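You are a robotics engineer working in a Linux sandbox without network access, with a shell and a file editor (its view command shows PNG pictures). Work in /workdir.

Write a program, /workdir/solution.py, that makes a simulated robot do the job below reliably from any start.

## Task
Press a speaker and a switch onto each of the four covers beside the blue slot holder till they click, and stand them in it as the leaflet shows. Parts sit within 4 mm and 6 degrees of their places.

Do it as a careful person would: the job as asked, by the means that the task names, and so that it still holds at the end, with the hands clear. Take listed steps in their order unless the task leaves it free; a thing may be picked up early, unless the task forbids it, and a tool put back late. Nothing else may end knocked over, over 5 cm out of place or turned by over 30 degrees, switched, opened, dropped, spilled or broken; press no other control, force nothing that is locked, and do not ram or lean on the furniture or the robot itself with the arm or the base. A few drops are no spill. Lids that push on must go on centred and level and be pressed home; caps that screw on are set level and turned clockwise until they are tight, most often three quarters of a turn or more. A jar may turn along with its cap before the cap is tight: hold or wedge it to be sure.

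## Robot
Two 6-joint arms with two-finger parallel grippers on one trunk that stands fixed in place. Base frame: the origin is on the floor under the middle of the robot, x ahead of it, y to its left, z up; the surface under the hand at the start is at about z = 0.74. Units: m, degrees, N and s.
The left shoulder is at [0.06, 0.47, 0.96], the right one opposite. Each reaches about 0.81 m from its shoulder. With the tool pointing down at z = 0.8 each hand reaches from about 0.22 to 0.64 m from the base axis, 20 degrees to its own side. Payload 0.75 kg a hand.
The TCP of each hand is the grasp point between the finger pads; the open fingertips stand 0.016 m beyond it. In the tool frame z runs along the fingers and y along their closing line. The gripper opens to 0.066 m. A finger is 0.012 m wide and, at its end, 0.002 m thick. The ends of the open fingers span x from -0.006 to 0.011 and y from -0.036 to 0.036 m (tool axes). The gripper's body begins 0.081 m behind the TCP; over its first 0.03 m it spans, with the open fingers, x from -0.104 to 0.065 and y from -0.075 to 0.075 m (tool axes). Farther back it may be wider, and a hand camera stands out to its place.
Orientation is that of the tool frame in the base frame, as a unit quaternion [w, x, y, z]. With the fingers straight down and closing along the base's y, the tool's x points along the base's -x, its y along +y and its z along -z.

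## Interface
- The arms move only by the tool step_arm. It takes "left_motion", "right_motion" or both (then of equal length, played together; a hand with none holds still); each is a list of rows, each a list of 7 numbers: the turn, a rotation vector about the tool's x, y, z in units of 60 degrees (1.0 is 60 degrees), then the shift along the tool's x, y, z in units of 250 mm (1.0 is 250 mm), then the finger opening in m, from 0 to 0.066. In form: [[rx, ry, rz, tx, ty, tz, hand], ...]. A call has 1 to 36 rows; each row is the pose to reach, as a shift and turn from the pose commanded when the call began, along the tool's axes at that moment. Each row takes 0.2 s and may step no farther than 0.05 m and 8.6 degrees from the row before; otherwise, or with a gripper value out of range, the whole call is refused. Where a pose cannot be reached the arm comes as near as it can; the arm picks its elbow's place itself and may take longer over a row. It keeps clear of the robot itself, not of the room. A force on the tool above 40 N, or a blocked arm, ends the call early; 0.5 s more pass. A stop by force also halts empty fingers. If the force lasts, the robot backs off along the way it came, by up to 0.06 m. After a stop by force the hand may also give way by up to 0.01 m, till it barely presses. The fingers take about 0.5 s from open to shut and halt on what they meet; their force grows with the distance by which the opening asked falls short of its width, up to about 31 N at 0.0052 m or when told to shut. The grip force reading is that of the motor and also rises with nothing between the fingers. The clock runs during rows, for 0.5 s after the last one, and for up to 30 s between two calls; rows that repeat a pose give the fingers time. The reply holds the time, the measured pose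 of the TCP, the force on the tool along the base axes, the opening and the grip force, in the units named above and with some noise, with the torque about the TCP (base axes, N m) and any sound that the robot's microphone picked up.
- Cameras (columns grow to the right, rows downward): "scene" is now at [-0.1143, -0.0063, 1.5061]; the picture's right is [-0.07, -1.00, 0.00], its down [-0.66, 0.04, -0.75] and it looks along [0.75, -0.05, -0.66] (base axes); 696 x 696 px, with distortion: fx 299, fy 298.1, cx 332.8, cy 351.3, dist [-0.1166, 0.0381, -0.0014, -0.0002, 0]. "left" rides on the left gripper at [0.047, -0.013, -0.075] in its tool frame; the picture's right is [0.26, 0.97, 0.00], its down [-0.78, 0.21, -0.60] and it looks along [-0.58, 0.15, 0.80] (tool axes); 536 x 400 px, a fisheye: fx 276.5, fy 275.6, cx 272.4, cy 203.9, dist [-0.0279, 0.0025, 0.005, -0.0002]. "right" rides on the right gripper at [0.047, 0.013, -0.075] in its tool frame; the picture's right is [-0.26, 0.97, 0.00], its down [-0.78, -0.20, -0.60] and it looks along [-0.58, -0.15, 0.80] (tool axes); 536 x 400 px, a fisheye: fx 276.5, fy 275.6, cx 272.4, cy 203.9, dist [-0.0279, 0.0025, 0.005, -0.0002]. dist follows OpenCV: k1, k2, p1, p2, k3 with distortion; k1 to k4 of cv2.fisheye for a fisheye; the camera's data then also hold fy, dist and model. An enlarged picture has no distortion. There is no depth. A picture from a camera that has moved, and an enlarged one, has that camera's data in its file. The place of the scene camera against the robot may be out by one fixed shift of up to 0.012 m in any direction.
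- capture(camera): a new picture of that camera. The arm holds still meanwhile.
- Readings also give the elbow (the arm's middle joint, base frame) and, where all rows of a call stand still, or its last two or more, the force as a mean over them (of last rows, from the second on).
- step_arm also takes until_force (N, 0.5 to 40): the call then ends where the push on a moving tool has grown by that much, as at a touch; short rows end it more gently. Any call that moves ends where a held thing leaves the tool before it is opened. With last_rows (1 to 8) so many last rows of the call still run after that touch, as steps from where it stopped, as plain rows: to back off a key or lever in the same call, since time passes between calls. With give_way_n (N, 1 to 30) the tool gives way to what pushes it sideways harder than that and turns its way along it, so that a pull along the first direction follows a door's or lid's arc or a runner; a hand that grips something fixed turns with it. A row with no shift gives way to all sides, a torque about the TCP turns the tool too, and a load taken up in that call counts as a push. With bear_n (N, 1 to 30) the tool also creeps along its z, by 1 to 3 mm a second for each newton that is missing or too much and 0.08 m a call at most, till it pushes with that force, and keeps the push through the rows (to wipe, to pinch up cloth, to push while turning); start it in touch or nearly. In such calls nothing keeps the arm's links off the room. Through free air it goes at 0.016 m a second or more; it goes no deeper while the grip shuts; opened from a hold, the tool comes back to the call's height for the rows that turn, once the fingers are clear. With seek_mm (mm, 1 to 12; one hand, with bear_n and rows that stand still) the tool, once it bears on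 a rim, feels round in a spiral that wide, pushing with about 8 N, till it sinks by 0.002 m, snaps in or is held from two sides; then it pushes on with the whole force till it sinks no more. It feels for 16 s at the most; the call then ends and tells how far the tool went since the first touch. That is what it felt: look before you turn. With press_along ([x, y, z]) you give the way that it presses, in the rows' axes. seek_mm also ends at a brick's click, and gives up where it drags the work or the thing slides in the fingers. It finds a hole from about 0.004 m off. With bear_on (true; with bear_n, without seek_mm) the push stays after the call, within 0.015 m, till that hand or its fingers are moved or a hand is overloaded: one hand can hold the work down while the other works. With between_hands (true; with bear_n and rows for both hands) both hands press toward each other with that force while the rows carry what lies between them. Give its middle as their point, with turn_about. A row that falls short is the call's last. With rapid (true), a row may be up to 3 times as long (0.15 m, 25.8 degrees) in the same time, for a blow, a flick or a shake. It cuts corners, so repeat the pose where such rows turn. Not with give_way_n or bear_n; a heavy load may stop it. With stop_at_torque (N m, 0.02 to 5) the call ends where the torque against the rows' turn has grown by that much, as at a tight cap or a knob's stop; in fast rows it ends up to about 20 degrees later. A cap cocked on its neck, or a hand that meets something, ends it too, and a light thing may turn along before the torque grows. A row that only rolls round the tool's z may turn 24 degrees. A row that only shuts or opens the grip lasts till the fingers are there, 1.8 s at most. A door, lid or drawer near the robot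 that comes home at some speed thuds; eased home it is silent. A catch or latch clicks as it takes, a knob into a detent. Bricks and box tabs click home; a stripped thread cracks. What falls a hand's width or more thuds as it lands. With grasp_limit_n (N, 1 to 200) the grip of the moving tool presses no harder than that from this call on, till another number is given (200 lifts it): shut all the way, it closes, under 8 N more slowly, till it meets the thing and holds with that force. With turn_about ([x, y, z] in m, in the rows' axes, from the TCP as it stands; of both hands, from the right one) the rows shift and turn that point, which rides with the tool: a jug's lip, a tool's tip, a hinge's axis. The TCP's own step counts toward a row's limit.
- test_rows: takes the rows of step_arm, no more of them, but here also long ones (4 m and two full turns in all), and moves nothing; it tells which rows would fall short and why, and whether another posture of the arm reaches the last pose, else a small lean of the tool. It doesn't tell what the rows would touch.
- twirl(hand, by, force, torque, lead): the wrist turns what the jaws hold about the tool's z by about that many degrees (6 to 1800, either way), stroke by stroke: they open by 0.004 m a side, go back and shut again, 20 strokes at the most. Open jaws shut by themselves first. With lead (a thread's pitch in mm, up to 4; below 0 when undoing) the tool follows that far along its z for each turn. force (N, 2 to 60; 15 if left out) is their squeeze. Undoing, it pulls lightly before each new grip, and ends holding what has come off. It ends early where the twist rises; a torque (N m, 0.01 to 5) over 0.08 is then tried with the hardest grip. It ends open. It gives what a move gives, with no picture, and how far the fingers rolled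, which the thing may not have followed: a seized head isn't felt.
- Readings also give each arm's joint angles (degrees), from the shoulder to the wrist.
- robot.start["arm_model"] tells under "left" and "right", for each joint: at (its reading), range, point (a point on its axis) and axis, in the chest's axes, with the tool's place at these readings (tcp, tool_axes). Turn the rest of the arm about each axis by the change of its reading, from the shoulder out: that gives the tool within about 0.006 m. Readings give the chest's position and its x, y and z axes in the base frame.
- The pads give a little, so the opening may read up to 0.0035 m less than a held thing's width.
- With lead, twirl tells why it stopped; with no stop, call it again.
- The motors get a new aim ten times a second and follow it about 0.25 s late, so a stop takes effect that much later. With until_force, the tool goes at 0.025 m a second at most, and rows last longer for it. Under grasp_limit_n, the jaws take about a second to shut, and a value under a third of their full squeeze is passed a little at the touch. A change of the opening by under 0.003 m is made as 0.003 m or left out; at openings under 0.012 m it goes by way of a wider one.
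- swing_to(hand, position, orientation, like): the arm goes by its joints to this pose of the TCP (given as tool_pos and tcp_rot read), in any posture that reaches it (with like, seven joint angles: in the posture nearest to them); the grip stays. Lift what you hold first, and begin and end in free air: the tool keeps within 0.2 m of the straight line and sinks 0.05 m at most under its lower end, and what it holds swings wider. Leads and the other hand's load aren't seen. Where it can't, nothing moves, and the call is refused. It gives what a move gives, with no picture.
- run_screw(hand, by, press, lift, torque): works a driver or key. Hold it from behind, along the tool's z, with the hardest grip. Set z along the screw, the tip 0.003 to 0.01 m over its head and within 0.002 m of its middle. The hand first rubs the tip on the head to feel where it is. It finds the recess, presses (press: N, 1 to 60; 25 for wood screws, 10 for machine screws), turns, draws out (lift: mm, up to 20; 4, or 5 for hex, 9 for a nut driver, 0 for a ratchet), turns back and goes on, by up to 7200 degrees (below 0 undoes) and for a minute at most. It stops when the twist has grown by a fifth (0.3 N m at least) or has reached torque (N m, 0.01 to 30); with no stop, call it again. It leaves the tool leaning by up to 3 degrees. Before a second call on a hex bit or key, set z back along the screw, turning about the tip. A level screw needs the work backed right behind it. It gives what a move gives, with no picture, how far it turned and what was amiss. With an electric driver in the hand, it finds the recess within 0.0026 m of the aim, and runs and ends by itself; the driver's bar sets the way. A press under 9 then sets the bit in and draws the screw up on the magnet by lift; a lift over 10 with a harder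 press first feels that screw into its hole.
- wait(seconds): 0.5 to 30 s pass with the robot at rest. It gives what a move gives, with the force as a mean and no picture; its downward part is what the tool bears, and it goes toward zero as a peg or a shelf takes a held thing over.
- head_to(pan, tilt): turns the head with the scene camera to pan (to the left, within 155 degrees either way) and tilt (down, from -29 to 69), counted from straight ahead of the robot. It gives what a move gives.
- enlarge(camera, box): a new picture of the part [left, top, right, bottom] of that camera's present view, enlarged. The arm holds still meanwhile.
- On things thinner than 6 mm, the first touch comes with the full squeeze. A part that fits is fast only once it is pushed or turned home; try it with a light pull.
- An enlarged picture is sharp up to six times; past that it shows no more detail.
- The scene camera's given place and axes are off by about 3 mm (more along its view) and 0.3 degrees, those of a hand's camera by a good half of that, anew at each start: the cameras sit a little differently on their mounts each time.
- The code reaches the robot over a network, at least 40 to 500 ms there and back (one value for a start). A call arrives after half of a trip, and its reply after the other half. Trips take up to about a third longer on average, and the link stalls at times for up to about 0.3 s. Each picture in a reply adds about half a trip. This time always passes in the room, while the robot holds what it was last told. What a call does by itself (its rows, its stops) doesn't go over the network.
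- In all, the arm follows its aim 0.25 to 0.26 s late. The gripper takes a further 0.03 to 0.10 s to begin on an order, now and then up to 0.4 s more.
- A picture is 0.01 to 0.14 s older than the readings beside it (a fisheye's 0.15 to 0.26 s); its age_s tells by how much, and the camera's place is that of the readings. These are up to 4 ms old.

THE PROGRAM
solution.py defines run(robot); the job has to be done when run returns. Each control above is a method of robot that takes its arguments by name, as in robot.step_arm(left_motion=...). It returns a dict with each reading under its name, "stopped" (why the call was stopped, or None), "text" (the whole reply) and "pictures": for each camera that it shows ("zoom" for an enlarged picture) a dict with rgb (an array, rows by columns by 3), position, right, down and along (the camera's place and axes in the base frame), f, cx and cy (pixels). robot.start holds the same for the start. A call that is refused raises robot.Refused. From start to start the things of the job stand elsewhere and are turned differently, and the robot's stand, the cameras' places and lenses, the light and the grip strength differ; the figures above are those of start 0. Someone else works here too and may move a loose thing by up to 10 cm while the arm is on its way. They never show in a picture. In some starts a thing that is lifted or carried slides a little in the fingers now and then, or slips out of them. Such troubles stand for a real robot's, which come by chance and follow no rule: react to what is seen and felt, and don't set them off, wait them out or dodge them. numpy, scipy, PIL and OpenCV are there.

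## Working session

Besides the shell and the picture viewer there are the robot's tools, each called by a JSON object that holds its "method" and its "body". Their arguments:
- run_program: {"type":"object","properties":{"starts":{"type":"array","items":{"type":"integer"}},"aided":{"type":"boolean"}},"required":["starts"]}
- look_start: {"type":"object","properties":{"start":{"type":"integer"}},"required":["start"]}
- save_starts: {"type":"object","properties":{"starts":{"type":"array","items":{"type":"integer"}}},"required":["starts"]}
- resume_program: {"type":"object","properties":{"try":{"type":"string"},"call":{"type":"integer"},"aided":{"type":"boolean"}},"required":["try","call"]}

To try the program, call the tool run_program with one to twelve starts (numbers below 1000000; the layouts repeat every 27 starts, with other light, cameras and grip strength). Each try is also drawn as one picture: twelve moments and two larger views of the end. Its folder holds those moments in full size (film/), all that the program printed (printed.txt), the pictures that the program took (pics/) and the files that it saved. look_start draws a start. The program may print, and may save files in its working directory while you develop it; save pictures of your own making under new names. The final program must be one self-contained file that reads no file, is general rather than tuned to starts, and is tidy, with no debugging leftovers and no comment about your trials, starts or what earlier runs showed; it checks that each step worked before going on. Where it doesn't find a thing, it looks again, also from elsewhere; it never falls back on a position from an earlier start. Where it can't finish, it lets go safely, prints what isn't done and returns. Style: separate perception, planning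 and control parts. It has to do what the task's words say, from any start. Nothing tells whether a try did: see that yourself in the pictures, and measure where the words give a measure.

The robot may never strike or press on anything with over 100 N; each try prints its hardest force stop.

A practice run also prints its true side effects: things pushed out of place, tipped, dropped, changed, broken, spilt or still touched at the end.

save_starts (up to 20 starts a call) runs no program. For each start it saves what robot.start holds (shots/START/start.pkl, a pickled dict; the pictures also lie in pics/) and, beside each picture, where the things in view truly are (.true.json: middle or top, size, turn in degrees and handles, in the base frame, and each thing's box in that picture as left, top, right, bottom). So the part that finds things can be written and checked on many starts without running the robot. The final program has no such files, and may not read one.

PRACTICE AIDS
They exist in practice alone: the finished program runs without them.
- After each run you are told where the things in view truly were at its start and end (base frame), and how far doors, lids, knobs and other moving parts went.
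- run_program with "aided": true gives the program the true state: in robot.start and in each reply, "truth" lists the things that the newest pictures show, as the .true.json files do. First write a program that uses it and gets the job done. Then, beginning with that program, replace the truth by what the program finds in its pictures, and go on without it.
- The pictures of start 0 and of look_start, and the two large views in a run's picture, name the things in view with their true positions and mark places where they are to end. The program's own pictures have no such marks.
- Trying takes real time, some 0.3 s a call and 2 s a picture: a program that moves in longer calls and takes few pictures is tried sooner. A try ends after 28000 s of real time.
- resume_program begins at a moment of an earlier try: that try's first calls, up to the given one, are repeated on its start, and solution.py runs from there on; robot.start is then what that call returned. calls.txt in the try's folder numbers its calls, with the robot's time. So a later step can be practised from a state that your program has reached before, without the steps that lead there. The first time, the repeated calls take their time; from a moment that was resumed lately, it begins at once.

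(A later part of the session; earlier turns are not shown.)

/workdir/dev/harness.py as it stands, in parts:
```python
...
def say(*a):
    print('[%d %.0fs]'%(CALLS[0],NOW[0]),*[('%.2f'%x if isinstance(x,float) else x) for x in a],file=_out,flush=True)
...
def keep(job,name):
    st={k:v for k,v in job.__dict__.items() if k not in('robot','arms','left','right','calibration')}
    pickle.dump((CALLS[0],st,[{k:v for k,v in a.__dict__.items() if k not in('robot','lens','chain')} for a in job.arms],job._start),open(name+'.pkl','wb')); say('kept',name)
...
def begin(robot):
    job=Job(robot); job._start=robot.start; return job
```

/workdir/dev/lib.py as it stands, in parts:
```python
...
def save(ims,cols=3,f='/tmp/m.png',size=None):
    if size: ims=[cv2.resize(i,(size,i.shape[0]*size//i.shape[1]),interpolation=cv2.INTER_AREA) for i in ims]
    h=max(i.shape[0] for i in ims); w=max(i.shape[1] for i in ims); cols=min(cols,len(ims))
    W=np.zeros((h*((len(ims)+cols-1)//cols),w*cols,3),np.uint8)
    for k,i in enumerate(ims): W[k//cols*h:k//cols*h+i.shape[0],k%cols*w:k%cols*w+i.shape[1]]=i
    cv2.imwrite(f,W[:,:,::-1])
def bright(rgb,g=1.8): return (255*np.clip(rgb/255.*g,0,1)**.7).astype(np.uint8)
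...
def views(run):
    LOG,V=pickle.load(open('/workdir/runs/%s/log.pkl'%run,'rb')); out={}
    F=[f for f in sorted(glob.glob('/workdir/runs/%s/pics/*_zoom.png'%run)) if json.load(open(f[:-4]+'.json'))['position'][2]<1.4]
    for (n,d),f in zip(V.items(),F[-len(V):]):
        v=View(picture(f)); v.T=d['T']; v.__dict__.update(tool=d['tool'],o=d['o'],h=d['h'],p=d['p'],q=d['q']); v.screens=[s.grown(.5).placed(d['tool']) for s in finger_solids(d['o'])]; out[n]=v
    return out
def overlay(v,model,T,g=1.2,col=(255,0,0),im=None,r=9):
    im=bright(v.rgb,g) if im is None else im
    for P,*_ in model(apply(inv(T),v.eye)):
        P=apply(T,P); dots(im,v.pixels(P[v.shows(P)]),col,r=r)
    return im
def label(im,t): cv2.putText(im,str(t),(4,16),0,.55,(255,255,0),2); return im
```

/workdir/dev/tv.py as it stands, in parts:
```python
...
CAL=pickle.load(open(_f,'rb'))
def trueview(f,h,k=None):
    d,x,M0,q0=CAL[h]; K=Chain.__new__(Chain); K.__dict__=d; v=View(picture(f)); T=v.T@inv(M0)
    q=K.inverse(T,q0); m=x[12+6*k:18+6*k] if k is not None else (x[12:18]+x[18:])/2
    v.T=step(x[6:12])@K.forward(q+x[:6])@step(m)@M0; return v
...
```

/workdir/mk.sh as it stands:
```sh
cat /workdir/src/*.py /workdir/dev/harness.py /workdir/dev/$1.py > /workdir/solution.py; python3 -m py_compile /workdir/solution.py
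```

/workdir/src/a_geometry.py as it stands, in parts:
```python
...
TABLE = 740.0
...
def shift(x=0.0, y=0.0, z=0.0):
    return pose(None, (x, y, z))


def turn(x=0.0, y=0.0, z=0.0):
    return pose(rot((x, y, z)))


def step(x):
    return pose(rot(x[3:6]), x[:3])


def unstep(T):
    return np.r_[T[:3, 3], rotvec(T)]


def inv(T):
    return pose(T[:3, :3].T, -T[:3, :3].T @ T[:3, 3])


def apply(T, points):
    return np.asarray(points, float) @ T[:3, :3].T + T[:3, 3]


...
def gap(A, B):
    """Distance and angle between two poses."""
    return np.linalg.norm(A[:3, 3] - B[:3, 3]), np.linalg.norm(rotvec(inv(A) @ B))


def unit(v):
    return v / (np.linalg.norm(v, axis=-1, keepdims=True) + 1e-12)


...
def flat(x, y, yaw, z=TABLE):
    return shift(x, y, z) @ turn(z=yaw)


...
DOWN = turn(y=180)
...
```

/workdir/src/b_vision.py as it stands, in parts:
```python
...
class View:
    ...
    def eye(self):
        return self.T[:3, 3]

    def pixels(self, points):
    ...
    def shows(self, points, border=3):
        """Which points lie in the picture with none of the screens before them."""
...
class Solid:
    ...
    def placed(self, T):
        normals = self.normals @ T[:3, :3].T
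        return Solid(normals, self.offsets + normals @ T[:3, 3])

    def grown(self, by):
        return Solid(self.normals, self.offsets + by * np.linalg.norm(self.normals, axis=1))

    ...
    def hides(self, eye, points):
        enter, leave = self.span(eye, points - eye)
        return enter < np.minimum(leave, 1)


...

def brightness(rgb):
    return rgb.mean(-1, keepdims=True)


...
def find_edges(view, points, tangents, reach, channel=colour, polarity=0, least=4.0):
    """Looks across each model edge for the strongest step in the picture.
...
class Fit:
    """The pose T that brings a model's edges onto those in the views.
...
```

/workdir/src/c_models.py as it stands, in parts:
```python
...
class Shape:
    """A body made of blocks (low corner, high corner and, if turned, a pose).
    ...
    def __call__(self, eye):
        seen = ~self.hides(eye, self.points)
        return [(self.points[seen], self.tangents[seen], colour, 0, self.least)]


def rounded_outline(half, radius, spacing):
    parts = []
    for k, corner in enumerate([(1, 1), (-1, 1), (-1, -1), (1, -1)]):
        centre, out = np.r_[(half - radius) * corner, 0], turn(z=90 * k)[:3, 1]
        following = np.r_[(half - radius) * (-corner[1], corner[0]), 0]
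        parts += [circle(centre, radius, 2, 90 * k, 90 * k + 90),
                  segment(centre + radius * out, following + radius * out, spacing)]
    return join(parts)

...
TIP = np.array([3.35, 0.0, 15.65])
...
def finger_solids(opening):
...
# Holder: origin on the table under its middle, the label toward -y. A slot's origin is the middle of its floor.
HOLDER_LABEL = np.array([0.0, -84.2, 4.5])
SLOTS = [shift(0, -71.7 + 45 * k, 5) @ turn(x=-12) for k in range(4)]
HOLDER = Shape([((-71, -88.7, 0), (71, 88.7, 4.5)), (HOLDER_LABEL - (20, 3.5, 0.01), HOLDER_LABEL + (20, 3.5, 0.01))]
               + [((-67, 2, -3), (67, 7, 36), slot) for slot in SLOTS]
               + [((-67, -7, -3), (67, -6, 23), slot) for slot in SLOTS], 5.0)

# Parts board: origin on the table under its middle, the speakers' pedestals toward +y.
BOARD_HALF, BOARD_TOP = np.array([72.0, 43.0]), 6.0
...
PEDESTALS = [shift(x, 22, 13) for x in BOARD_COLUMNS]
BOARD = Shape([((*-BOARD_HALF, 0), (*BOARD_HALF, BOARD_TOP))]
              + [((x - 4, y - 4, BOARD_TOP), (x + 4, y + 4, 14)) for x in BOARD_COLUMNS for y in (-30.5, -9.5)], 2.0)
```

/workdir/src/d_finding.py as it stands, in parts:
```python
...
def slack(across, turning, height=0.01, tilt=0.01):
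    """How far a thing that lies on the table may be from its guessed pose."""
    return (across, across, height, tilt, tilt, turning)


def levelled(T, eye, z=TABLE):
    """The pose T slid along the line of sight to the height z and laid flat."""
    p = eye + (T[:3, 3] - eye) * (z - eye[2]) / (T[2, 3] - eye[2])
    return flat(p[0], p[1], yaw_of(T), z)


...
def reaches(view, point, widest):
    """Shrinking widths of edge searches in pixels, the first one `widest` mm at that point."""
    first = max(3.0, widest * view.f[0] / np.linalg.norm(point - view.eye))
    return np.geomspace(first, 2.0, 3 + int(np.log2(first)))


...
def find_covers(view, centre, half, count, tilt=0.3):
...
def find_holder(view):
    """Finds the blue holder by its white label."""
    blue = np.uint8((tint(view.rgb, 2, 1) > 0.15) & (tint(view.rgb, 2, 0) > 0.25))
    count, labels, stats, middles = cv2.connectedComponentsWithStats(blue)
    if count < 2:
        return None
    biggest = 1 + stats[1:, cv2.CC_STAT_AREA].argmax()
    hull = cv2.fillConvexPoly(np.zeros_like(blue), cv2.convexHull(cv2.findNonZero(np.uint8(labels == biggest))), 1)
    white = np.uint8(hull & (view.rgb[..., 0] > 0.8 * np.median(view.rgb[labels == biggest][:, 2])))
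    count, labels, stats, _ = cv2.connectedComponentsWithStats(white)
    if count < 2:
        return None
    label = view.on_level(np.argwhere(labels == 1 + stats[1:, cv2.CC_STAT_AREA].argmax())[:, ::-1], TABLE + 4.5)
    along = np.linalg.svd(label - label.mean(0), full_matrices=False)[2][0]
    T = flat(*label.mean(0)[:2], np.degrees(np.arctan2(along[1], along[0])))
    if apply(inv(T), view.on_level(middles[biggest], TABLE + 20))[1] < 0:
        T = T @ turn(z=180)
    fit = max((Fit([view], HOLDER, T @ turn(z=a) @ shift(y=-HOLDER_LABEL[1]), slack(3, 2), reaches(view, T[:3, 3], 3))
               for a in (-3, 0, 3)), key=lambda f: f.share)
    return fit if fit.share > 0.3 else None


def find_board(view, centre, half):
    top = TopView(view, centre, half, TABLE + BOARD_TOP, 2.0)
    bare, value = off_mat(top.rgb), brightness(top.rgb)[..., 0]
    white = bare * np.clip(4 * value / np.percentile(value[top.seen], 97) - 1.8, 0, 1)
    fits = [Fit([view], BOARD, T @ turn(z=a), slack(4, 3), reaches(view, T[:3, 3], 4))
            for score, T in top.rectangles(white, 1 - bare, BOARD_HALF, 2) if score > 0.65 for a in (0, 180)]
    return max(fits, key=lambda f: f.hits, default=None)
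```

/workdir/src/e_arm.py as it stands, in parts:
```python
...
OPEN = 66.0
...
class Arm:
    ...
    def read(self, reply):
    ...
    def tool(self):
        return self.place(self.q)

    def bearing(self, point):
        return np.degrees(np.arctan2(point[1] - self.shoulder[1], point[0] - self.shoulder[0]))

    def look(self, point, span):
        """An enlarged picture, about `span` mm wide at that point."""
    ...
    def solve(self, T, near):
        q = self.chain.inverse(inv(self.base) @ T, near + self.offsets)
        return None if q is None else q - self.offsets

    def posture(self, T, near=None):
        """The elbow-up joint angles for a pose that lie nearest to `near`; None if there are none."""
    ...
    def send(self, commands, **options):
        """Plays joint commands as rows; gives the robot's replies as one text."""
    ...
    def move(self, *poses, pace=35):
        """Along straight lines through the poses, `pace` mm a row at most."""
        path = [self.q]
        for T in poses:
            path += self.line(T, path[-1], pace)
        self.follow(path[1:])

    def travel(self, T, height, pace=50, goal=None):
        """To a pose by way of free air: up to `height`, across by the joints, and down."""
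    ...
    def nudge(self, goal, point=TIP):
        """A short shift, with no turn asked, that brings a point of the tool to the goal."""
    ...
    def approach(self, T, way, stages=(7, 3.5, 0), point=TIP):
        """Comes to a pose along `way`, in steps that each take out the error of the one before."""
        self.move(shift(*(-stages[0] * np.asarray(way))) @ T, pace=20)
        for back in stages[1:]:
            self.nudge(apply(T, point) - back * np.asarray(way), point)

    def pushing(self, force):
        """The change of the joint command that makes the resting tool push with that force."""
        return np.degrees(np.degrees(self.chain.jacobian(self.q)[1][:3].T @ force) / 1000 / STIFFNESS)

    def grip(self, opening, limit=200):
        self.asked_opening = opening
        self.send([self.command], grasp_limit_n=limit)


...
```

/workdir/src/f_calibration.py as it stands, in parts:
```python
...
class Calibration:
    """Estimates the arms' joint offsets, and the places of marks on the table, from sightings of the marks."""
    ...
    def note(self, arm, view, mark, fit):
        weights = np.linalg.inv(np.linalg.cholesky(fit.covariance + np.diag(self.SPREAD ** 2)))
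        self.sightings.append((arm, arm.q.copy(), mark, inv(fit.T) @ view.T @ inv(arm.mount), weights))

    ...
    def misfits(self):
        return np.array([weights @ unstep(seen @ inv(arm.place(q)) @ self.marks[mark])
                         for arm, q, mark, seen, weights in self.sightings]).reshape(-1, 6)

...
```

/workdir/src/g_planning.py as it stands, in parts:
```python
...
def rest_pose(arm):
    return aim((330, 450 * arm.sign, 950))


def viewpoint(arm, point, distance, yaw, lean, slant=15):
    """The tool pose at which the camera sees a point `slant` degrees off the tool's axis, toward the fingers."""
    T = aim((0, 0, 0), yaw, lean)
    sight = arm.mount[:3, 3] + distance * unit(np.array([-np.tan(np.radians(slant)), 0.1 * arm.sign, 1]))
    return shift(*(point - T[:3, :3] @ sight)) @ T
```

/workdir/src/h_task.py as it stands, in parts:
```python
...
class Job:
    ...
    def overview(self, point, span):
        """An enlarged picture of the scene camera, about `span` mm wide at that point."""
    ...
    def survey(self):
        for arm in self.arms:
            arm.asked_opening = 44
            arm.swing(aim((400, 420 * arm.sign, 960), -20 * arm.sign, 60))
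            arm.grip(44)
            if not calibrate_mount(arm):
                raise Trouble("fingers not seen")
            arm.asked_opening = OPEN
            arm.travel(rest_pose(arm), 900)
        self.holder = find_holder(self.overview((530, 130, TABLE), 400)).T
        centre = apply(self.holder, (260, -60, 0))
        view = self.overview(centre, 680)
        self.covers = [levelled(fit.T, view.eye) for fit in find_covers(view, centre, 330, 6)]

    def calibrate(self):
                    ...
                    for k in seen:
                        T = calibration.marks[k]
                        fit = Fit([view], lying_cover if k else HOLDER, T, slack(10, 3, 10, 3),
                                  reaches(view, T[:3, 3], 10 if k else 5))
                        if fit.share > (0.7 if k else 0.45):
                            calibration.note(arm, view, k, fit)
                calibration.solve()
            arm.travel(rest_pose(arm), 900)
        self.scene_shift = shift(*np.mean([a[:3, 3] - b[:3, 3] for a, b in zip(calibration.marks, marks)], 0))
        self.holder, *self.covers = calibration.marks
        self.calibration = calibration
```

View /tmp/m.png

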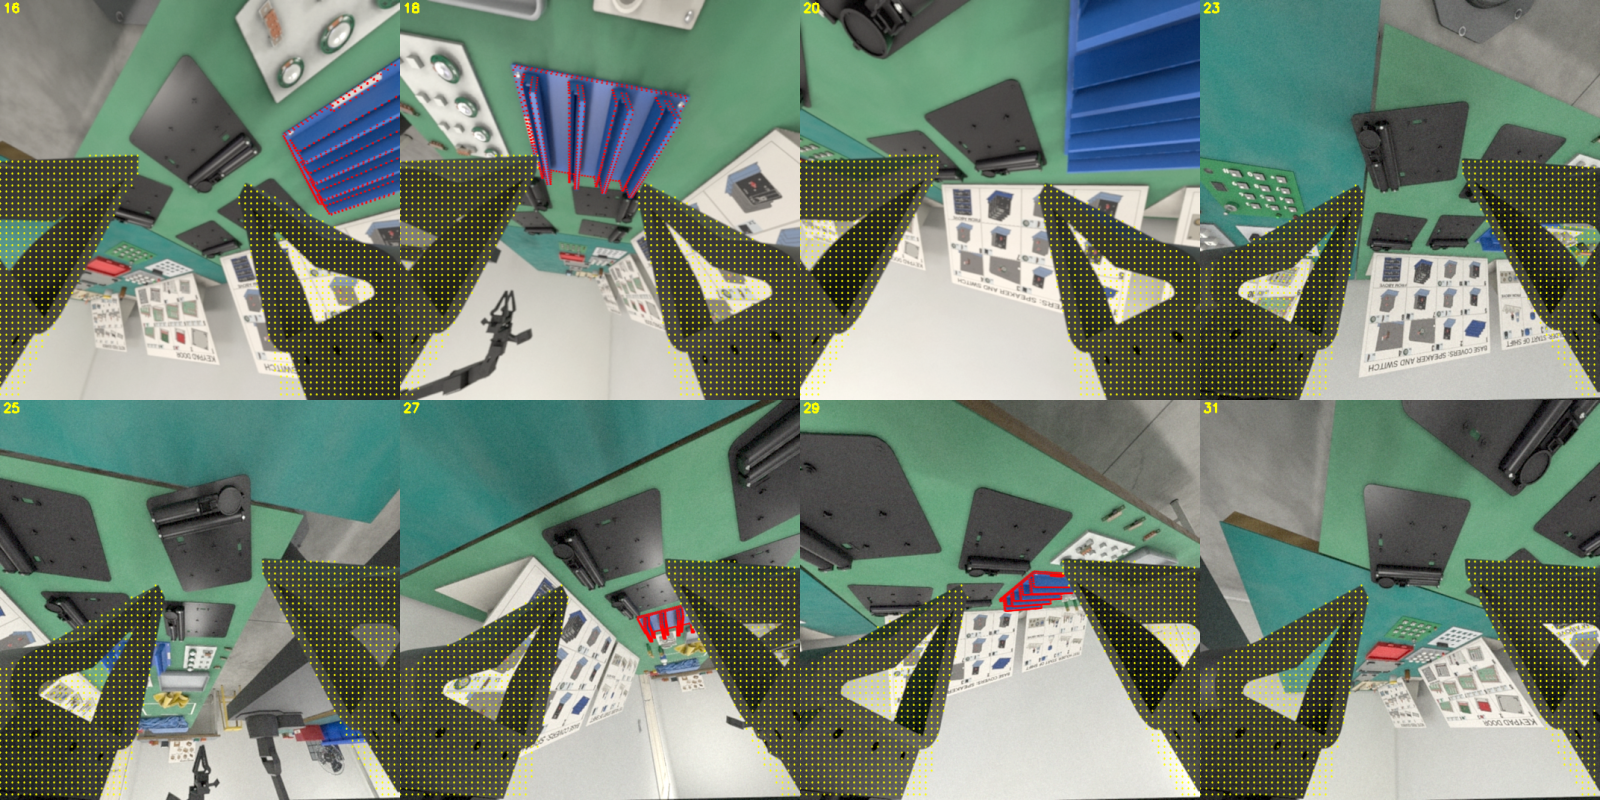

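```bash
cd /workdir; python3 - <<'EOF'
p='src/c_models.py'; s=open(p).read()
s=s.replace('''        return [(self.points[seen], self.tangents[seen], colour, 0, self.least)]
''','''        return [(self.points[seen], self.tangents[seen], colour, 0, self.least)]

    def outline(self, eye, margin):
        """The edges with nothing of the body within `margin` on their outer side, running anticlockwise."""
        points, tangents = self(eye)[0][:2]
        outward = margin * unit(np.cross(points - eye, tangents))
        free = [~self.hides(eye, eye + 9 * (points + s * outward - eye))
                & ~self.hides(eye, eye + 9 * (points + 0.15 * s * outward - eye)) for s in (1, -1)]
        one_side = free[0] != free[1]
        return points[one_side], (tangents * np.where(free[0], 1, -1)[:, None])[one_side]
''')
s=s.replace('''# Parts board:''','''
def holder_outline(eye):
    return [(*HOLDER.outline(eye, 3.0), blueness, -1, 3.0)]


# Parts board:''')
open(p,'w').write(s)
p='src/b_vision.py'; s=open(p).read()
s=s.replace('''def brightness(rgb):''','''def blueness(rgb):
    return 200 * (rgb[..., 2:3] - rgb[..., 1:2]) / (rgb[..., 2:3] + rgb[..., 1:2] + 10)


def brightness(rgb):''')
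open(p,'w').write(s)
EOF
cat > dev/g5.py <<'EOF'
exec(open('dev/tv.py').read())
P='runs/006_start54/pics/%03d_zoom.png'; H=flat(550,111,-90,740); V=[]
for n in (6,11,17,22,28,34,40):
    v=trueview(P%n,'left'); v.screens=[s.grown(4).placed(v.T@inv(CAL['left'][2])) for s in finger_solids(66)]
    f=Fit([v],holder_outline,H,slack(5,2,5,2),reaches(v,H[:3,3],6)); print(n,f.share,unstep(inv(H)@f.T)); v.T=H@inv(f.T)@v.T; v.screens=[s.grown(4).placed(v.T@inv(CAL['left'][2])) for s in finger_solids(66)]; V.append(v)
names='hx hy top y0 L b0 b1 bh f0 fh lean ly'.split(); g=np.array([71,88.7,4.5,-71.7,67,2,7,36,-7,23,12,-84.2])
def build(g):
    hx,hy,top,y0,L,b0,b1,bh,f0,fh,lean,ly=g; S=[shift(0,y0+45*k,5)@turn(x=-lean) for k in range(4)]
    return Shape([((-hx,-hy,0),(hx,hy,top)),((-20,ly-3.5,top-.01),(20,ly+3.5,top+.01))]+[((-L,b0,-3),(L,b1,bh),s) for s in S]+[((-L,f0,-3),(L,f0+1,fh),s) for s in S],4.97)
S0=build(g); CN0=np.vstack(S0.corners)
# each point as a blend of two corners
W=np.zeros((len(S0.points),len(CN0))); i=0
for b,c in enumerate(S0.corners):
    for a,e in Shape.EDGES:
        d=np.linalg.norm(c[a]-c[e])
        if d>1.2*4.97:
            n=max(1,round(d/4.97)); t=(np.arange(n)+.5)/n; W[i:i+n,8*b+a]=1-t; W[i:i+n,8*b+e]=t; i+=n
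g0=g.copy()
for reach in(3,3,2,2,2):
    S=build(g); Pt=W@np.vstack(S.corners); E=[]
    for v in V:
        ok=~S.hides(apply(inv(H),v.eye),Pt)&v.shows(apply(H,Pt)); e,n,b=find_edges(v,apply(H,Pt),S0.tangents@H[:3,:3].T,reach); E.append((e,n,ok&(b>0)))
    def f(x):
        Pt=W@np.vstack(build(x[:12]).corners)
        return np.concatenate([((v.pixels(apply(H@step(x[12+6*k:18+6*k]),Pt[ok]))-e[ok])*n[ok]).sum(1) for k,(v,(e,n,ok)) in enumerate(zip(V,E))])
    x=np.r_[g,np.zeros(6*len(V))]; Pp=np.r_[np.ones(12)*.5,np.ones(6*len(V))*.1]; Pp[5]=1e4
    for _ in range(3):
        e=f(x); J=np.stack([(f(x+1e-4*d)-e)*1e4 for d in np.eye(len(x))],1); w=1/(.16+e*e)/4; x-=np.linalg.solve(J.T@(J*w[:,None])+np.diag(Pp),J.T@(e*w)+Pp*(x-np.r_[g0,np.zeros(6*len(V))]))
    g=x[:12]
    for k,v in enumerate(V): v.T=H@inv(H@step(x[12+6*k:18+6*k]))@v.T
    print(len(e),np.median(abs(e)),dict(zip(names,g.round(2).tolist())))
save([overlay(v,build(g),H) for v in V[:6]],3)
EOF
python3 dev/g5.py
```

```text
6 0.736 [-0.56  1.57 -0.39 -0.76 -0.16  0.06]
11 0.8918918918918919 [-0.45  1.49  0.05 -0.54  0.    0.1 ]
17 0.6258992805755396 [ 0.48 -0.2  -1.06 -0.79 -0.01 -0.02]
22 0.5679012345679012 [0.49 0.38 0.26 0.24 0.29 0.35]
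28 0.6560509554140127 [ 0.21 -0.3   0.68  0.01  0.32  0.18]
34 0.910958904109589 [-0.2   0.83 -0.53  0.86 -0.15  0.04]
40 0.6607142857142857 [-0.19  1.9   1.18 -0.86 -0.12 -0.22]
3497 0.28910632725912866 {'hx': 71.68, 'hy': 89.15, 'top': 3.69, 'y0': -71.28, 'L': 67.72, 'b0': 2.0, 'b1': 6.97, 'bh': 35.04, 'f0': -7.32, 'fh': 22.96, 'lean': 11.99, 'ly': -85.49}
3599 0.22119409665998913 {'hx': 71.87, 'hy': 89.49, 'top': 3.41, 'y0': -71.33, 'L': 67.89, 'b0': 2.0, 'b1': 6.94, 'bh': 34.9, 'f0': -7.26, 'fh': 22.75, 'lean': 11.72, 'ly': -85.87}
4003 0.2144798771694356 {'hx': 71.9, 'hy': 89.56, 'top': 2.87, 'y0': -71.1, 'L': 67.87, 'b0': 2.0, 'b1': 6.92, 'bh': 34.12, 'f0': -7.25, 'fh': 21.9, 'lean': 11.47, 'ly': -85.94}
4016 0.18640466381892815 {'hx': 71.88, 'hy': 89.57, 'top': 2.82, 'y0': -71.17, 'L': 67.87, 'b0': 2.0, 'b1': 6.93, 'bh': 34.01, 'f0': -7.21, 'fh': 21.75, 'lean': 11.57, 'ly': -85.96}
4004 0.18115600497559903 {'hx': 71.89, 'hy': 89.54, 'top': 2.81, 'y0': -71.18, 'L': 67.87, 'b0': 2.0, 'b1': 6.93, 'bh': 33.99, 'f0': -7.21, 'fh': 21.72, 'lean': 11.6, 'ly': -85.96}
```

View /tmp/m.png

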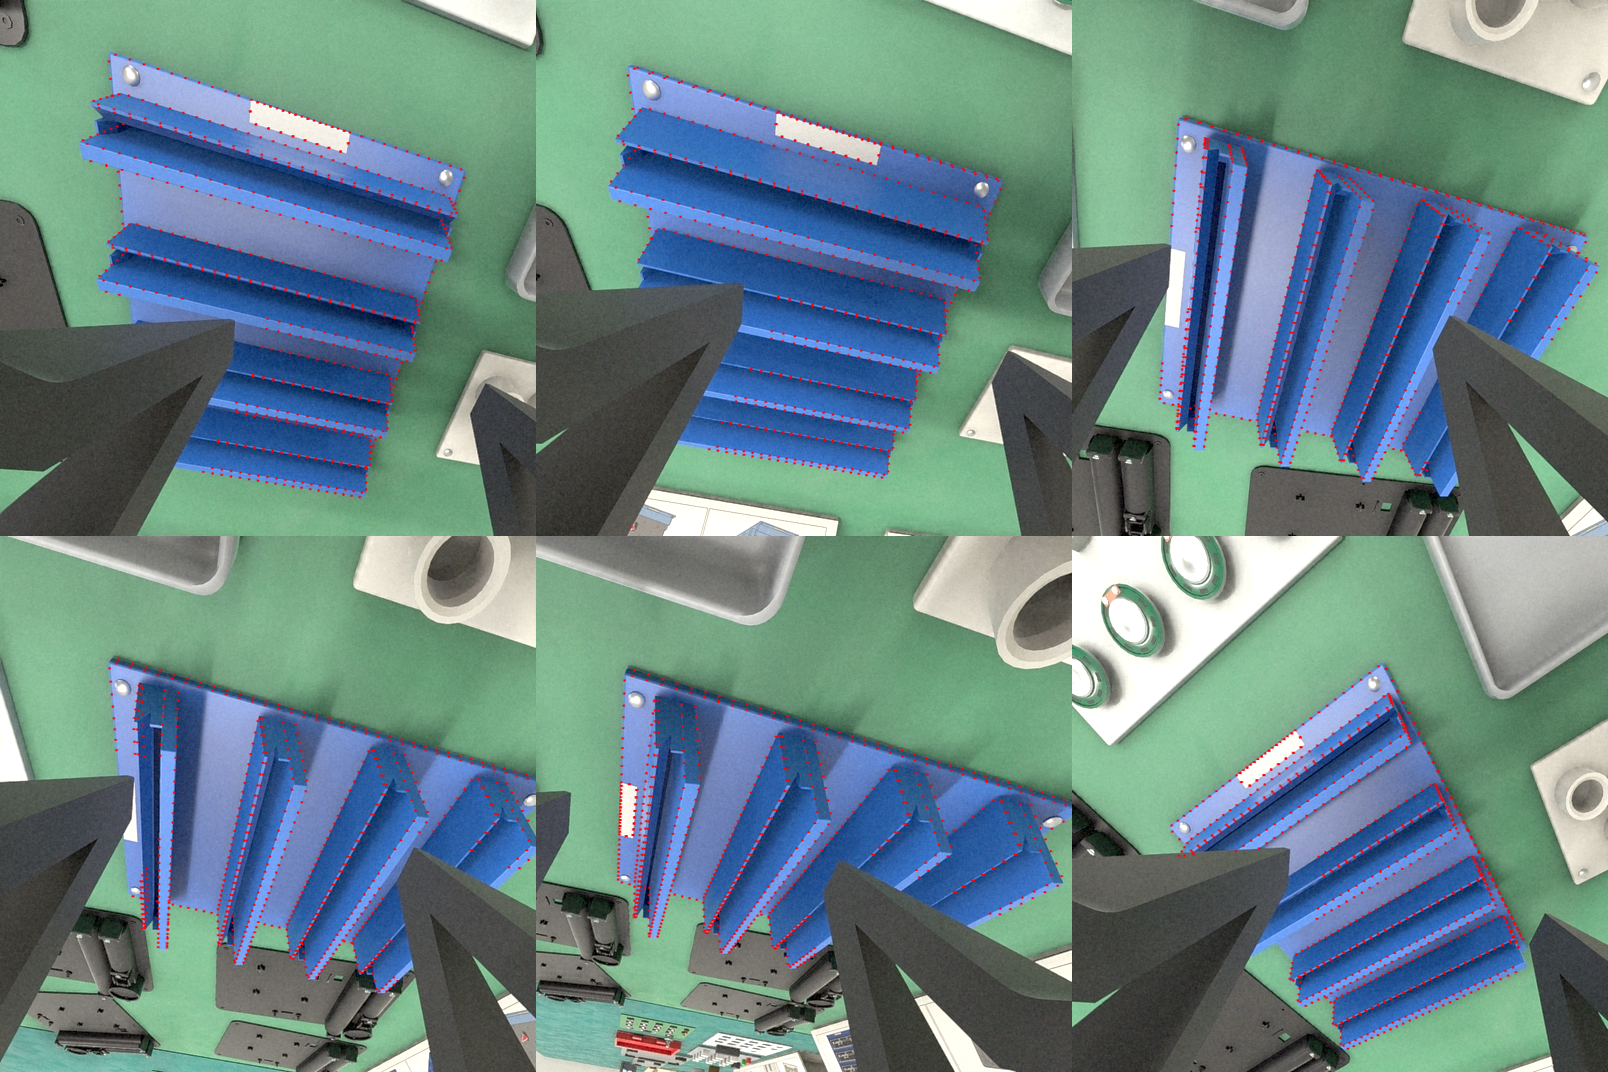

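```bash
cd /workdir; python3 - <<'EOF'
p='src/c_models.py'; s=open(p).read()
a=s.index("HOLDER_LABEL ="); b=s.index("\ndef holder_outline")
s=s[:a]+'''HOLDER_HALF, HOLDER_TOP = np.array([71.9, 89.5]), 2.9
HOLDER_LABEL = np.array([0.0, -86.0, HOLDER_TOP])
SLOTS = [shift(0, -71.65 + 45 * k, HOLDER_TOP) @ turn(x=-11.8) for k in range(4)]
HOLDER = Shape([((*-HOLDER_HALF, 0), (*HOLDER_HALF, HOLDER_TOP)),
                (HOLDER_LABEL - (20, 3.5, 0.01), HOLDER_LABEL + (20, 3.5, 0.01))]
               + [((-67.9, 2, 0), (67.9, 6.95, 36.1), slot) for slot in SLOTS]
               + [((-67.9, -7.2, -2), (67.9, -6.2, 23.9), slot) for slot in SLOTS], 5.0)

'''+s[b:]
open(p,'w').write(s)
p='src/d_finding.py'; s=open(p).read()
s=s.replace("TABLE + 4.5","TABLE + HOLDER_TOP")
a=s.index("    fit = max((Fit([view], HOLDER"); b=s.index("def find_board")
s=s[:a]+'''    return fit_holder(view, T @ shift(y=-HOLDER_LABEL[1]), slack(5, 4, 8, 0.3), 8)


def fit_holder(view, guess, room, widest):
    rough = Fit([view], holder_outline, guess, room, reaches(view, guess[:3, 3], widest))
    fit = Fit([view], HOLDER, rough.T, room, (2, 2))
    return fit if rough.share > 0.4 and fit.share > 0.4 else None


def fit_cover(view, guess, room, widest):
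    fit = Fit([view], lying_cover, guess, room, reaches(view, guess[:3, 3], widest))
    return fit if fit.share > 0.65 and fit.hits > 40 else None


'''+s[b:]
open(p,'w').write(s)
p='src/h_task.py'; s=open(p).read()
a=s.index("        self.holder = find_holder"); b=s.index("        self.scene_shift = shift(*np.mean")
s=s[:a]+'''        view = self.overview((530, 130, TABLE), 400)
        self.holder = levelled(find_holder(view).T, view.eye)
        centre = apply(self.holder, (260, -60, 0))
        view = self.overview(centre, 680)
        self.covers = [levelled(fit.T, view.eye) for fit in find_covers(view, centre, 330, 6)]

    def calibrate(self):
        marks = [self.holder] + self.covers
        calibration = Calibration(self.arms, marks)
        for arm in self.arms:
            covers = sorted(range(1, len(marks)), key=lambda k: np.linalg.norm(marks[k][:2, 3] - arm.shoulder[:2]))
            other = 0 if arm is self.left else covers[1]
            for mark, roll, lean in ((covers[0], 0, 15), (covers[0], 70, 15), (other, 60, 20), (other, 0, 0),
                                     (other, -70, 20), (covers[2 if other else 1], 0, 40)):
                point = calibration.marks[mark][:3, 3]
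                poses = [viewpoint(arm, point, 250 + 40 * k, arm.bearing(point) + (roll * 0.7 ** k) * arm.sign,
                                   lean + 7 * k) for k in range(4)]
                poses = [T for T in poses if arm.posture(T) is not None]
                if not poses:
                    continue
                arm.travel(poses[0], 880)
                view = arm.look(point, 290)
                if any(s[0] is arm for s in calibration.sightings):
                    fit = (fit_cover if mark else fit_holder)(view, calibration.marks[mark], slack(10, 3, 10, 3), 14)
                else:
                    fit = min(find_covers(view, point, 150, 2, tilt=4), key=lambda f: gap(f.T, marks[mark])[0])
                if fit:
                    calibration.note(arm, view, mark, fit)
                    calibration.solve()
            arm.travel(rest_pose(arm), 900)
'''+s[b:]
open(p,'w').write(s)
EOF
cat > dev/x5.py <<'EOF'
def tipat(T): return T@shift(*-TIP)
def experiment(robot):
    job=begin(robot); job.survey(); job.calibrate(); c=job.calibration; L,R=job.arms
    for a,v in zip(job.arms,c.values[:24].reshape(2,12)): say(a.side,v)
    for s,m in zip(c.sightings,c.misfits()): say(s[0].side,s[2],m)
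    ctr=apply(job.holder,(0,-180,0)); job.board=find_board(job.overview(ctr,400),ctr,200).T; say(job.board[:3,3])
    keep(job,'cal')
    C=min(job.covers,key=lambda T:np.linalg.norm(T[:2,3]-(400,-50))); W=flat(385,-45,90)
    for a in (0,180):
        G=tipat(shift(-14,49,4.5)@turn(z=a)@DOWN); q0=R.posture(C@G); q1=R.posture(W@G); say(a,q0,q1)
        if q0 is not None and q1 is not None: break
    R.asked_opening=54; R.travel(shift(z=90)@C@G,880); v=R.look(C[:3,3],260); f=fit_cover(v,C,slack(3,1,1,.3),5); say(f.share,unstep(inv(C)@f.T)); C=f.T
    R.approach(C@G,(0,0,-1),(8,0)); R.look(apply(R.tool,TIP),200); R.grip(0); say('grip',R.opening,inv(C)@R.tool); R.look(apply(R.tool,TIP),200)
    R.move(shift(z=40)@R.tool); say('F',R.force); v=R.look(apply(R.tool,TIP),300); f=Fit([v],lying_cover,R.tool@inv(G),(3,3,3,5,5,3),reaches(v,R.tool[:3,3],6)); say('in hand',f.share,f.hits,unstep(G@inv(R.tool)@f.T)); job.overview(R.tool[:3,3],400)
    G2=inv(f.T)@R.tool
    R.travel(shift(z=30)@W@G2,0,pace=30); R.approach(W@G2,(0,0,-1),(6,2,-1)); R.grip(54); R.move(shift(z=90)@R.tool); v=R.look(W[:3,3],260); f=fit_cover(v,W,slack(3,1,1,.3),5); say(f.share,unstep(inv(W)@f.T)); job.W=W=f.T
    R.travel(rest_pose(R),900); keep(job,'fetched')
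    S=job.board@PEDESTALS[3]; GS=tipat(shift(0,0,1.0)@turn(z=90)@DOWN); say('tool x in speaker',GS[:3,0])
    L.asked_opening=32; L.travel(shift(z=35)@S@GS,860); v=L.look(S[:3,3],55); f=Fit([v],speaker,S,slack(3,5,1,.3),reaches(v,S[:3,3],3.5)); say('speaker',f.share,unstep(inv(S)@f.T)); S=f.T
    L.approach(S@GS,(0,0,-1)); v=L.look(S[:3,3],55); f=Fit([v],speaker,S,slack(1,3,1,.3),reaches(v,S[:3,3],1.5)); say('speaker',f.share,unstep(inv(S)@f.T))
    L.grip(0,15); say('grip',L.opening); L.move(shift(z=40)@L.tool); v=L.look(apply(L.tool,TIP),45); f=Fit([v],speaker,L.tool@inv(GS),(1,1,1,5,5,5),reaches(v,S[:3,3],1.5)); say('in hand',f.share,unstep(GS@inv(L.tool)@f.T),np.sqrt(np.diag(f.covariance)))
    job.GS=GS2=inv(f.T)@L.tool; seat=shift(36.1,56,16.3)
    L.travel(W@shift(0,-55,60)@seat@GS2,830); v=L.look(apply(W,(20,10,0)),220); f=fit_cover(v,W,slack(3,1,1,.3),5); say('cover',f.share,f.hits,unstep(inv(W)@f.T),np.sqrt(np.diag(f.covariance))); job.W=W=f.T
    keep(job,'hover')
    T=W@seat@GS2; L.move(shift(z=25)@T); L.approach(shift(z=3)@T,(0,0,-1),(8,4,0)); L.look(apply(L.tool,TIP),60)
    for z in (1.5,.5,0): L.nudge(apply(shift(z=z)@T,TIP))
    L.look(apply(L.tool,TIP),60); L.grip(30); L.look(apply(L.tool,TIP),60); L.move(shift(z=20)@L.tool); L.grip(0); L.look(apply(W@seat,(0,0,0)),60)
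    P=tipat(W@seat@shift(z=5.8)@turn(z=90)@DOWN); L.approach(P,(0,0,-1),(8,3,0)); c0=L.command.copy()
    for F in (4,8,12,16,20,25,30):
        L.send([c0+L.pushing(np.array([0,0,-F]))]*2); say(F,L.force,apply(inv(W@seat)@L.tool,TIP),robot.last['text'][-200:] if F==30 else '')
    L.send([c0]); L.move(shift(z=30)@L.tool); L.grip(OPEN); L.look(apply(W@seat,(0,0,0)),60); keep(job,'pressed')
EOF
sh mk.sh x5
```

```text
(no output)
```

{"method": "run_program", "body": {"starts": [0]}}

```text
start 0: the program ran to its end; ended at 144 s after 102 calls; force stops 0; side effects: none; picture: runs/012_start0/film.png
truly, at the start (base frame, m): bare safe cover middle [0.399, -0.056, 0.749], turned -87.0 degrees; bare safe cover middle [0.402, -0.232, 0.749], turned -159.0 degrees; bare safe cover middle [0.603, -0.055, 0.749], turned -84.0 degrees; bare safe cover middle [0.626, -0.212, 0.749], turned -93.0 degrees; green safe speaker middle [0.4, 0.172, 0.756], turned -90.0 degrees; silver power switch middle [0.307, 0.181, 0.743], turned -80.0 degrees; green safe speaker middle [0.4, 0.136, 0.756], turned -90.0 degrees; silver power switch middle [0.302, 0.112, 0.743], turned 73.0 degrees; green safe speaker middle [0.4, 0.1, 0.756], turned -90.0 degrees; silver power switch middle [0.302, 0.053, 0.743], turned 77.0 degrees; green safe speaker middle [0.4, 0.064, 0.756], turned -90.0 degrees; silver power switch middle [0.358, 0.064, 0.757], turned -90.0 degrees; white parts board middle [0.378, 0.118, 0.747], turned -90.0 degrees; grey tray middle [0.415, 0.305, 0.751], turned -90.0 degrees
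truly, at the end (base frame, m): bare safe cover middle [0.382, -0.043, 0.749], turned 90.0 degrees; bare safe cover middle [0.402, -0.232, 0.749], turned -159.0 degrees; bare safe cover middle [0.603, -0.055, 0.749], turned -84.0 degrees; bare safe cover middle [0.626, -0.212, 0.749], turned -93.0 degrees; green safe speaker middle [0.403, 0.16, 0.756], turned -91.0 degrees; silver power switch middle [0.307, 0.181, 0.743], turned -80.0 degrees; green safe speaker middle [0.402, 0.125, 0.756], turned -90.0 degrees; silver power switch middle [0.302, 0.112, 0.743], turned 73.0 degrees; green safe speaker middle [0.401, 0.087, 0.756], turned -91.0 degrees; silver power switch middle [0.302, 0.053, 0.743], turned 77.0 degrees; green safe speaker middle [0.325, -0.006, 0.767], turned -1.0 degrees; silver power switch middle [0.359, 0.052, 0.757], turned -92.0 degrees; white parts board middle [0.38, 0.104, 0.747], turned -92.0 degrees; green circuit board middle [0.535, -0.467, 0.752], turned -90.0 degrees; grey tray middle [0.415, 0.305, 0.751], turned -90.0 degrees; red door shell middle [0.535, -0.634, 0.748], turned -90.0 degrees
```

```bash
cd /workdir; grep -v '  go' runs/012_start0/log.txt | cut -c1-250; grep '  go' runs/012_start0/log.txt | tail -14
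```

```text
[40 65s] left [ 0.2   0.32 -0.18 -0.9   1.32  0.49  2.54 -1.5   1.54  0.3   0.39 -0.38]
[40 65s] right [-0.99  0.   -0.75  2.55  2.11  0.34  0.38 -2.52 -0.8   0.46  0.68  0.26]
[40 65s] left 2 [ 0.08  0.34 -0.87  0.28 -0.74 -0.19]
[40 65s] left 2 [ 0.02  0.06 -0.72  0.72 -0.57  0.07]
[40 65s] left 0 [  3.01 -13.79  15.26 -21.51   1.24   4.04]
[40 65s] left 0 [-0.09  0.63 -0.81 -4.54  0.99 -0.31]
[40 65s] left 3 [-0.18  0.06  1.43  1.58  0.37  0.02]
[40 65s] right 1 [-0.23  0.02  0.52  0.16  0.33  0.26]
[40 65s] right 1 [ 0.12 -0.08 -0.21 -0.39 -0.26 -0.17]
[40 65s] right 2 [-0.2  -0.65  0.05  0.22  0.31  0.2 ]
[40 65s] right 2 [ 0.22 -0.16  1.07  0.72  0.74 -0.29]
[40 65s] right 2 [ 0.25  1.05  0.29 -0.19 -1.06  0.31]
[40 65s] right 4 [ -1.51   8.33 -31.99  12.33 -18.43  -5.88]
[43 66s] [373.33 111.78 740.  ]
[43 66s] kept cal
[43 66s] 0 [ 49.21  60.5   48.55  -3.38  69.44 134.93] [ 57.93  44.75  80.67  -3.58  53.27 -32.6 ]
[45 71s] 0.99 [ 0.72 -0.77 -1.44  0.06 -0.1   0.06]
[47 74s]   nudge right [ 0.04  0.82 -6.87] left [0.59 1.69 1.61] Fz 2.50
[49 76s] grip 34.60 [[-1.    0.01  0.   -9.17]
 [ 0.01  1.   -0.   48.65]
 [-0.   -0.   -1.   18.59]
 [ 0.    0.    0.    1.  ]]
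[51 78s] F [ 0.4  0.1 -4.9]
[52 78s] in hand 0.66 60 [-2.54  2.06  0.92  0.93  0.83 -0.51]
[58 87s]   nudge right [ 1.01  0.67 -2.75] left [ 1.27  0.97 -0.19] Fz 1.90
[59 88s]   nudge right [ 1.27  0.97 -3.19] left [ 0.89  0.48 -0.58] Fz 4.60
[62 91s] 0.97 [-0.59  1.91 -0.16  0.03 -0.    0.03]
[63 96s] kept fetched
[63 96s] tool x in speaker [-0. -1. -0.]
[65 100s] speaker 0.14 [ 0.23  1.85 -0.25  0.03 -0.08 -2.97]
[67 102s]   nudge left [ 0.32 -0.85 -2.85] left [ 0.29 -0.72  0.12] Fz 2.10
[68 104s]   nudge left [ 0.29 -0.72 -3.38] left [-0.67 -0.34 -0.16] Fz 3.50
[69 104s] speaker 0.03 [-0.15 -0.    0.01  0.    0.01  0.  ]
[70 106s] grip 4.90
[72 108s] in hand 0.11 [ 0.28 -0.52 -0.02  1.89 -0.01 -0.93] [0.12 0.18 0.73 1.43 1.12 1.67]
[74 113s] cover 0.98 126 [ 0.73  1.27  0.01  0.13 -0.23 -0.09] [0.08 0.08 0.24 0.2  0.23 0.07]
[74 113s] kept hover
[77 117s]   nudge left [ 0.89 -1.54 -2.83] left [ 0.54 -0.61  1.54] Fz 1.40
[78 118s]   nudge left [ 0.54 -0.61 -2.46] left [-0.19  0.52 -0.45] Fz 1.30
[80 119s]   nudge left [ 1.31  0.73 -2.03] left [-0.04 -0.04  0.35] Fz 1.60
[81 120s]   nudge left [-0.04 -0.04 -0.65] left [ 0.05 -0.04 -0.01] Fz 1.60
[82 120s]   nudge left [ 0.05 -0.04 -0.51] left [ 0.08 -0.06 -0.08] Fz 2.40
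[90 132s]   nudge left [ 0.27 -1.16 -3.45] left [ 0.19 -1.06 -0.79] Fz 2.40
[91 133s]   nudge left [ 0.19 -1.06 -3.79] left [ 0.04 -0.8  -1.07] Fz 4.60
[92 134s] 4 [ 3.  -6.1 13.7] [ 0.43 -0.17  6.55] 
[93 135s] 8 [ 3.7 -7.3 16.5] [-0.1  -0.33  6.67] 
[94 136s] 12 [ 2.7 -4.  17.6] [-0.18 -0.37  6.6 ] 
[95 137s] 16 [ 5.3 -8.8 20.9] [ 0.03 -0.25  6.6 ] 
[96 138s] 20 [ 0.6 -2.3 23. ] [ 0.23 -0.16  6.4 ] 
[97 139s] 25 [ 1.3 -3.  26.1] [ 0.69 -0.16  6.01] 
[98 140s] 30 [ 0.3 -2.  28.7] [ 1.07 -0.03  5.85] ts allow a turn about the tool's z of: [50.0, -290.0]
chest position: [-0.0004, -0.0003, 0.96]
chest axes: [[1.0, 0.0, 0.0003], [0.0, 1.0, 0.0001], [-0.0003, -0.0001, 1.0]]
head pan, tilt: [0.0, 52.0]
[102 143s] kept pressed
[51 78s]   go right [445. -48. 797.] err [-0.04  0.76 -0.08] [ 0.29 -0.28  0.02]
[56 85s]   go right [338. -54. 788.] err [ 0.03 -0.26  0.13] [-0.01  0.05  0.18]
[57 86s]   go right [338. -54. 764.] err [-1.01 -0.67 -1.25] [-0.1  -0.11 -0.07]
[61 91s]   go right [338. -53. 848.] err [-0.67  0.36 -1.05] [0.07 0.16 0.03]
[63 96s]   go right [ 330. -450.  950.] err [ 0.   -0.23  0.59] [0.14 0.15 0.29]
[64 100s]   go left [399.  58. 805.] err [ 0.16 -0.56  0.13] [-0.01 -0.15 -0.18]
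[66 102s]   go left [401.  58. 776.] err [-0.32  0.85 -0.65] [0.22 0.22 0.23]
[71 108s]   go left [404.  58. 809.] err [-0.54  0.49 -0.94] [0.26 0.22 0.09]
[73 113s]   go left [378. -10. 833.] err [ 0.13  0.71 -1.87] [ 0.25 -0.03  0.36]
[75 114s]   go left [322.  -9. 798.] err [ 0.58 -0.28  0.4 ] [-0.12 -0.   -0.03]
[76 116s]   go left [322.  -9. 784.] err [-0.89  1.53 -1.17] [ 0.48  0.13 -0.16]
[86 128s]   go left [321. -10. 793.] err [ 1.07  1.37 -2.69] [0.44 0.1  0.14]
[89 131s]   go left [323.  -9. 786.] err [-0.27  1.16 -1.55] [0.58 0.1  0.39]
[100 142s]   go left [322.  -8. 808.] err [-0.24  0.46 -0.98] [0.23 0.24 0.03]
```

```bash
cd /workdir; cat > dev/show.py <<'EOF'
exec(open('/workdir/dev/lib.py').read())
V=views(sys.argv[1]); a,b=int(sys.argv[2]),int(sys.argv[3]); size=int(sys.argv[4]) if len(sys.argv)>4 else 320
save([label(bright(v.rgb,1.15),n) for n,v in V.items() if a<=n<=b],1600//size,size=size)
EOF
python3 dev/show.py 012_start0 44 200
```

```text
(no output)
```

View /tmp/m.png

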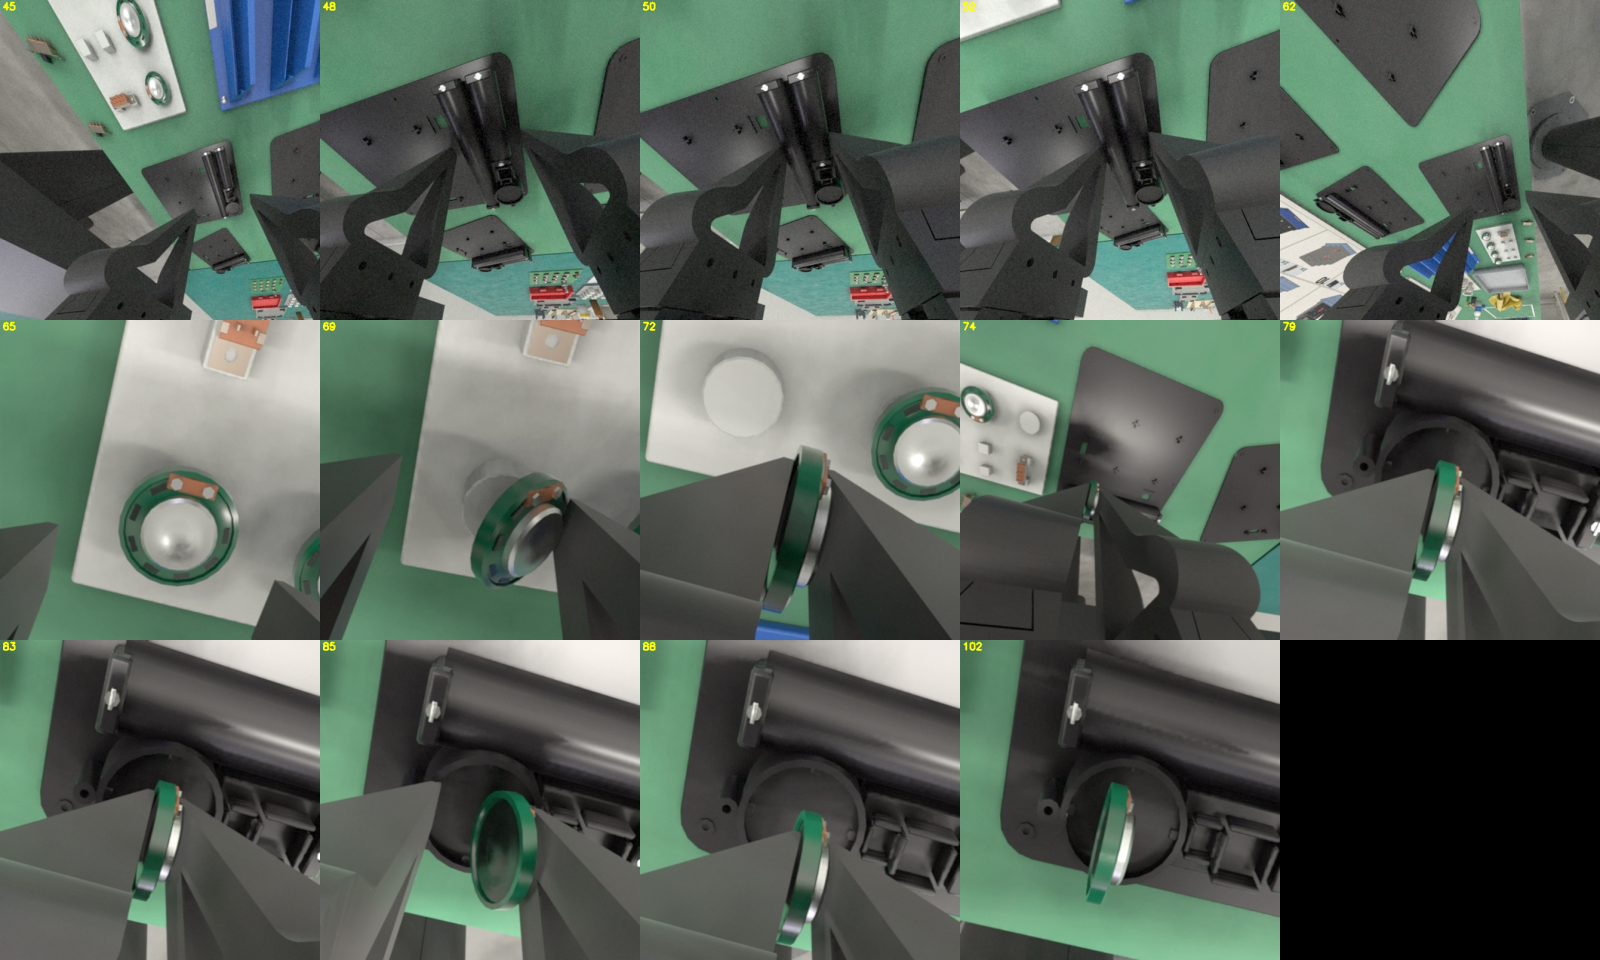

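```bash
cd /workdir; cat > dev/g6.py <<'EOF'
exec(open('dev/lib.py').read())
V=views('012_start0'); ims=[]
for n in(45,62,65,69,72,74):
    ims.append(label(overlay(V[n],BOARD,flat(376,114,-90)),n))
save(ims,3,size=500)
EOF
python3 dev/g6.py
```

```text
(no output)
```

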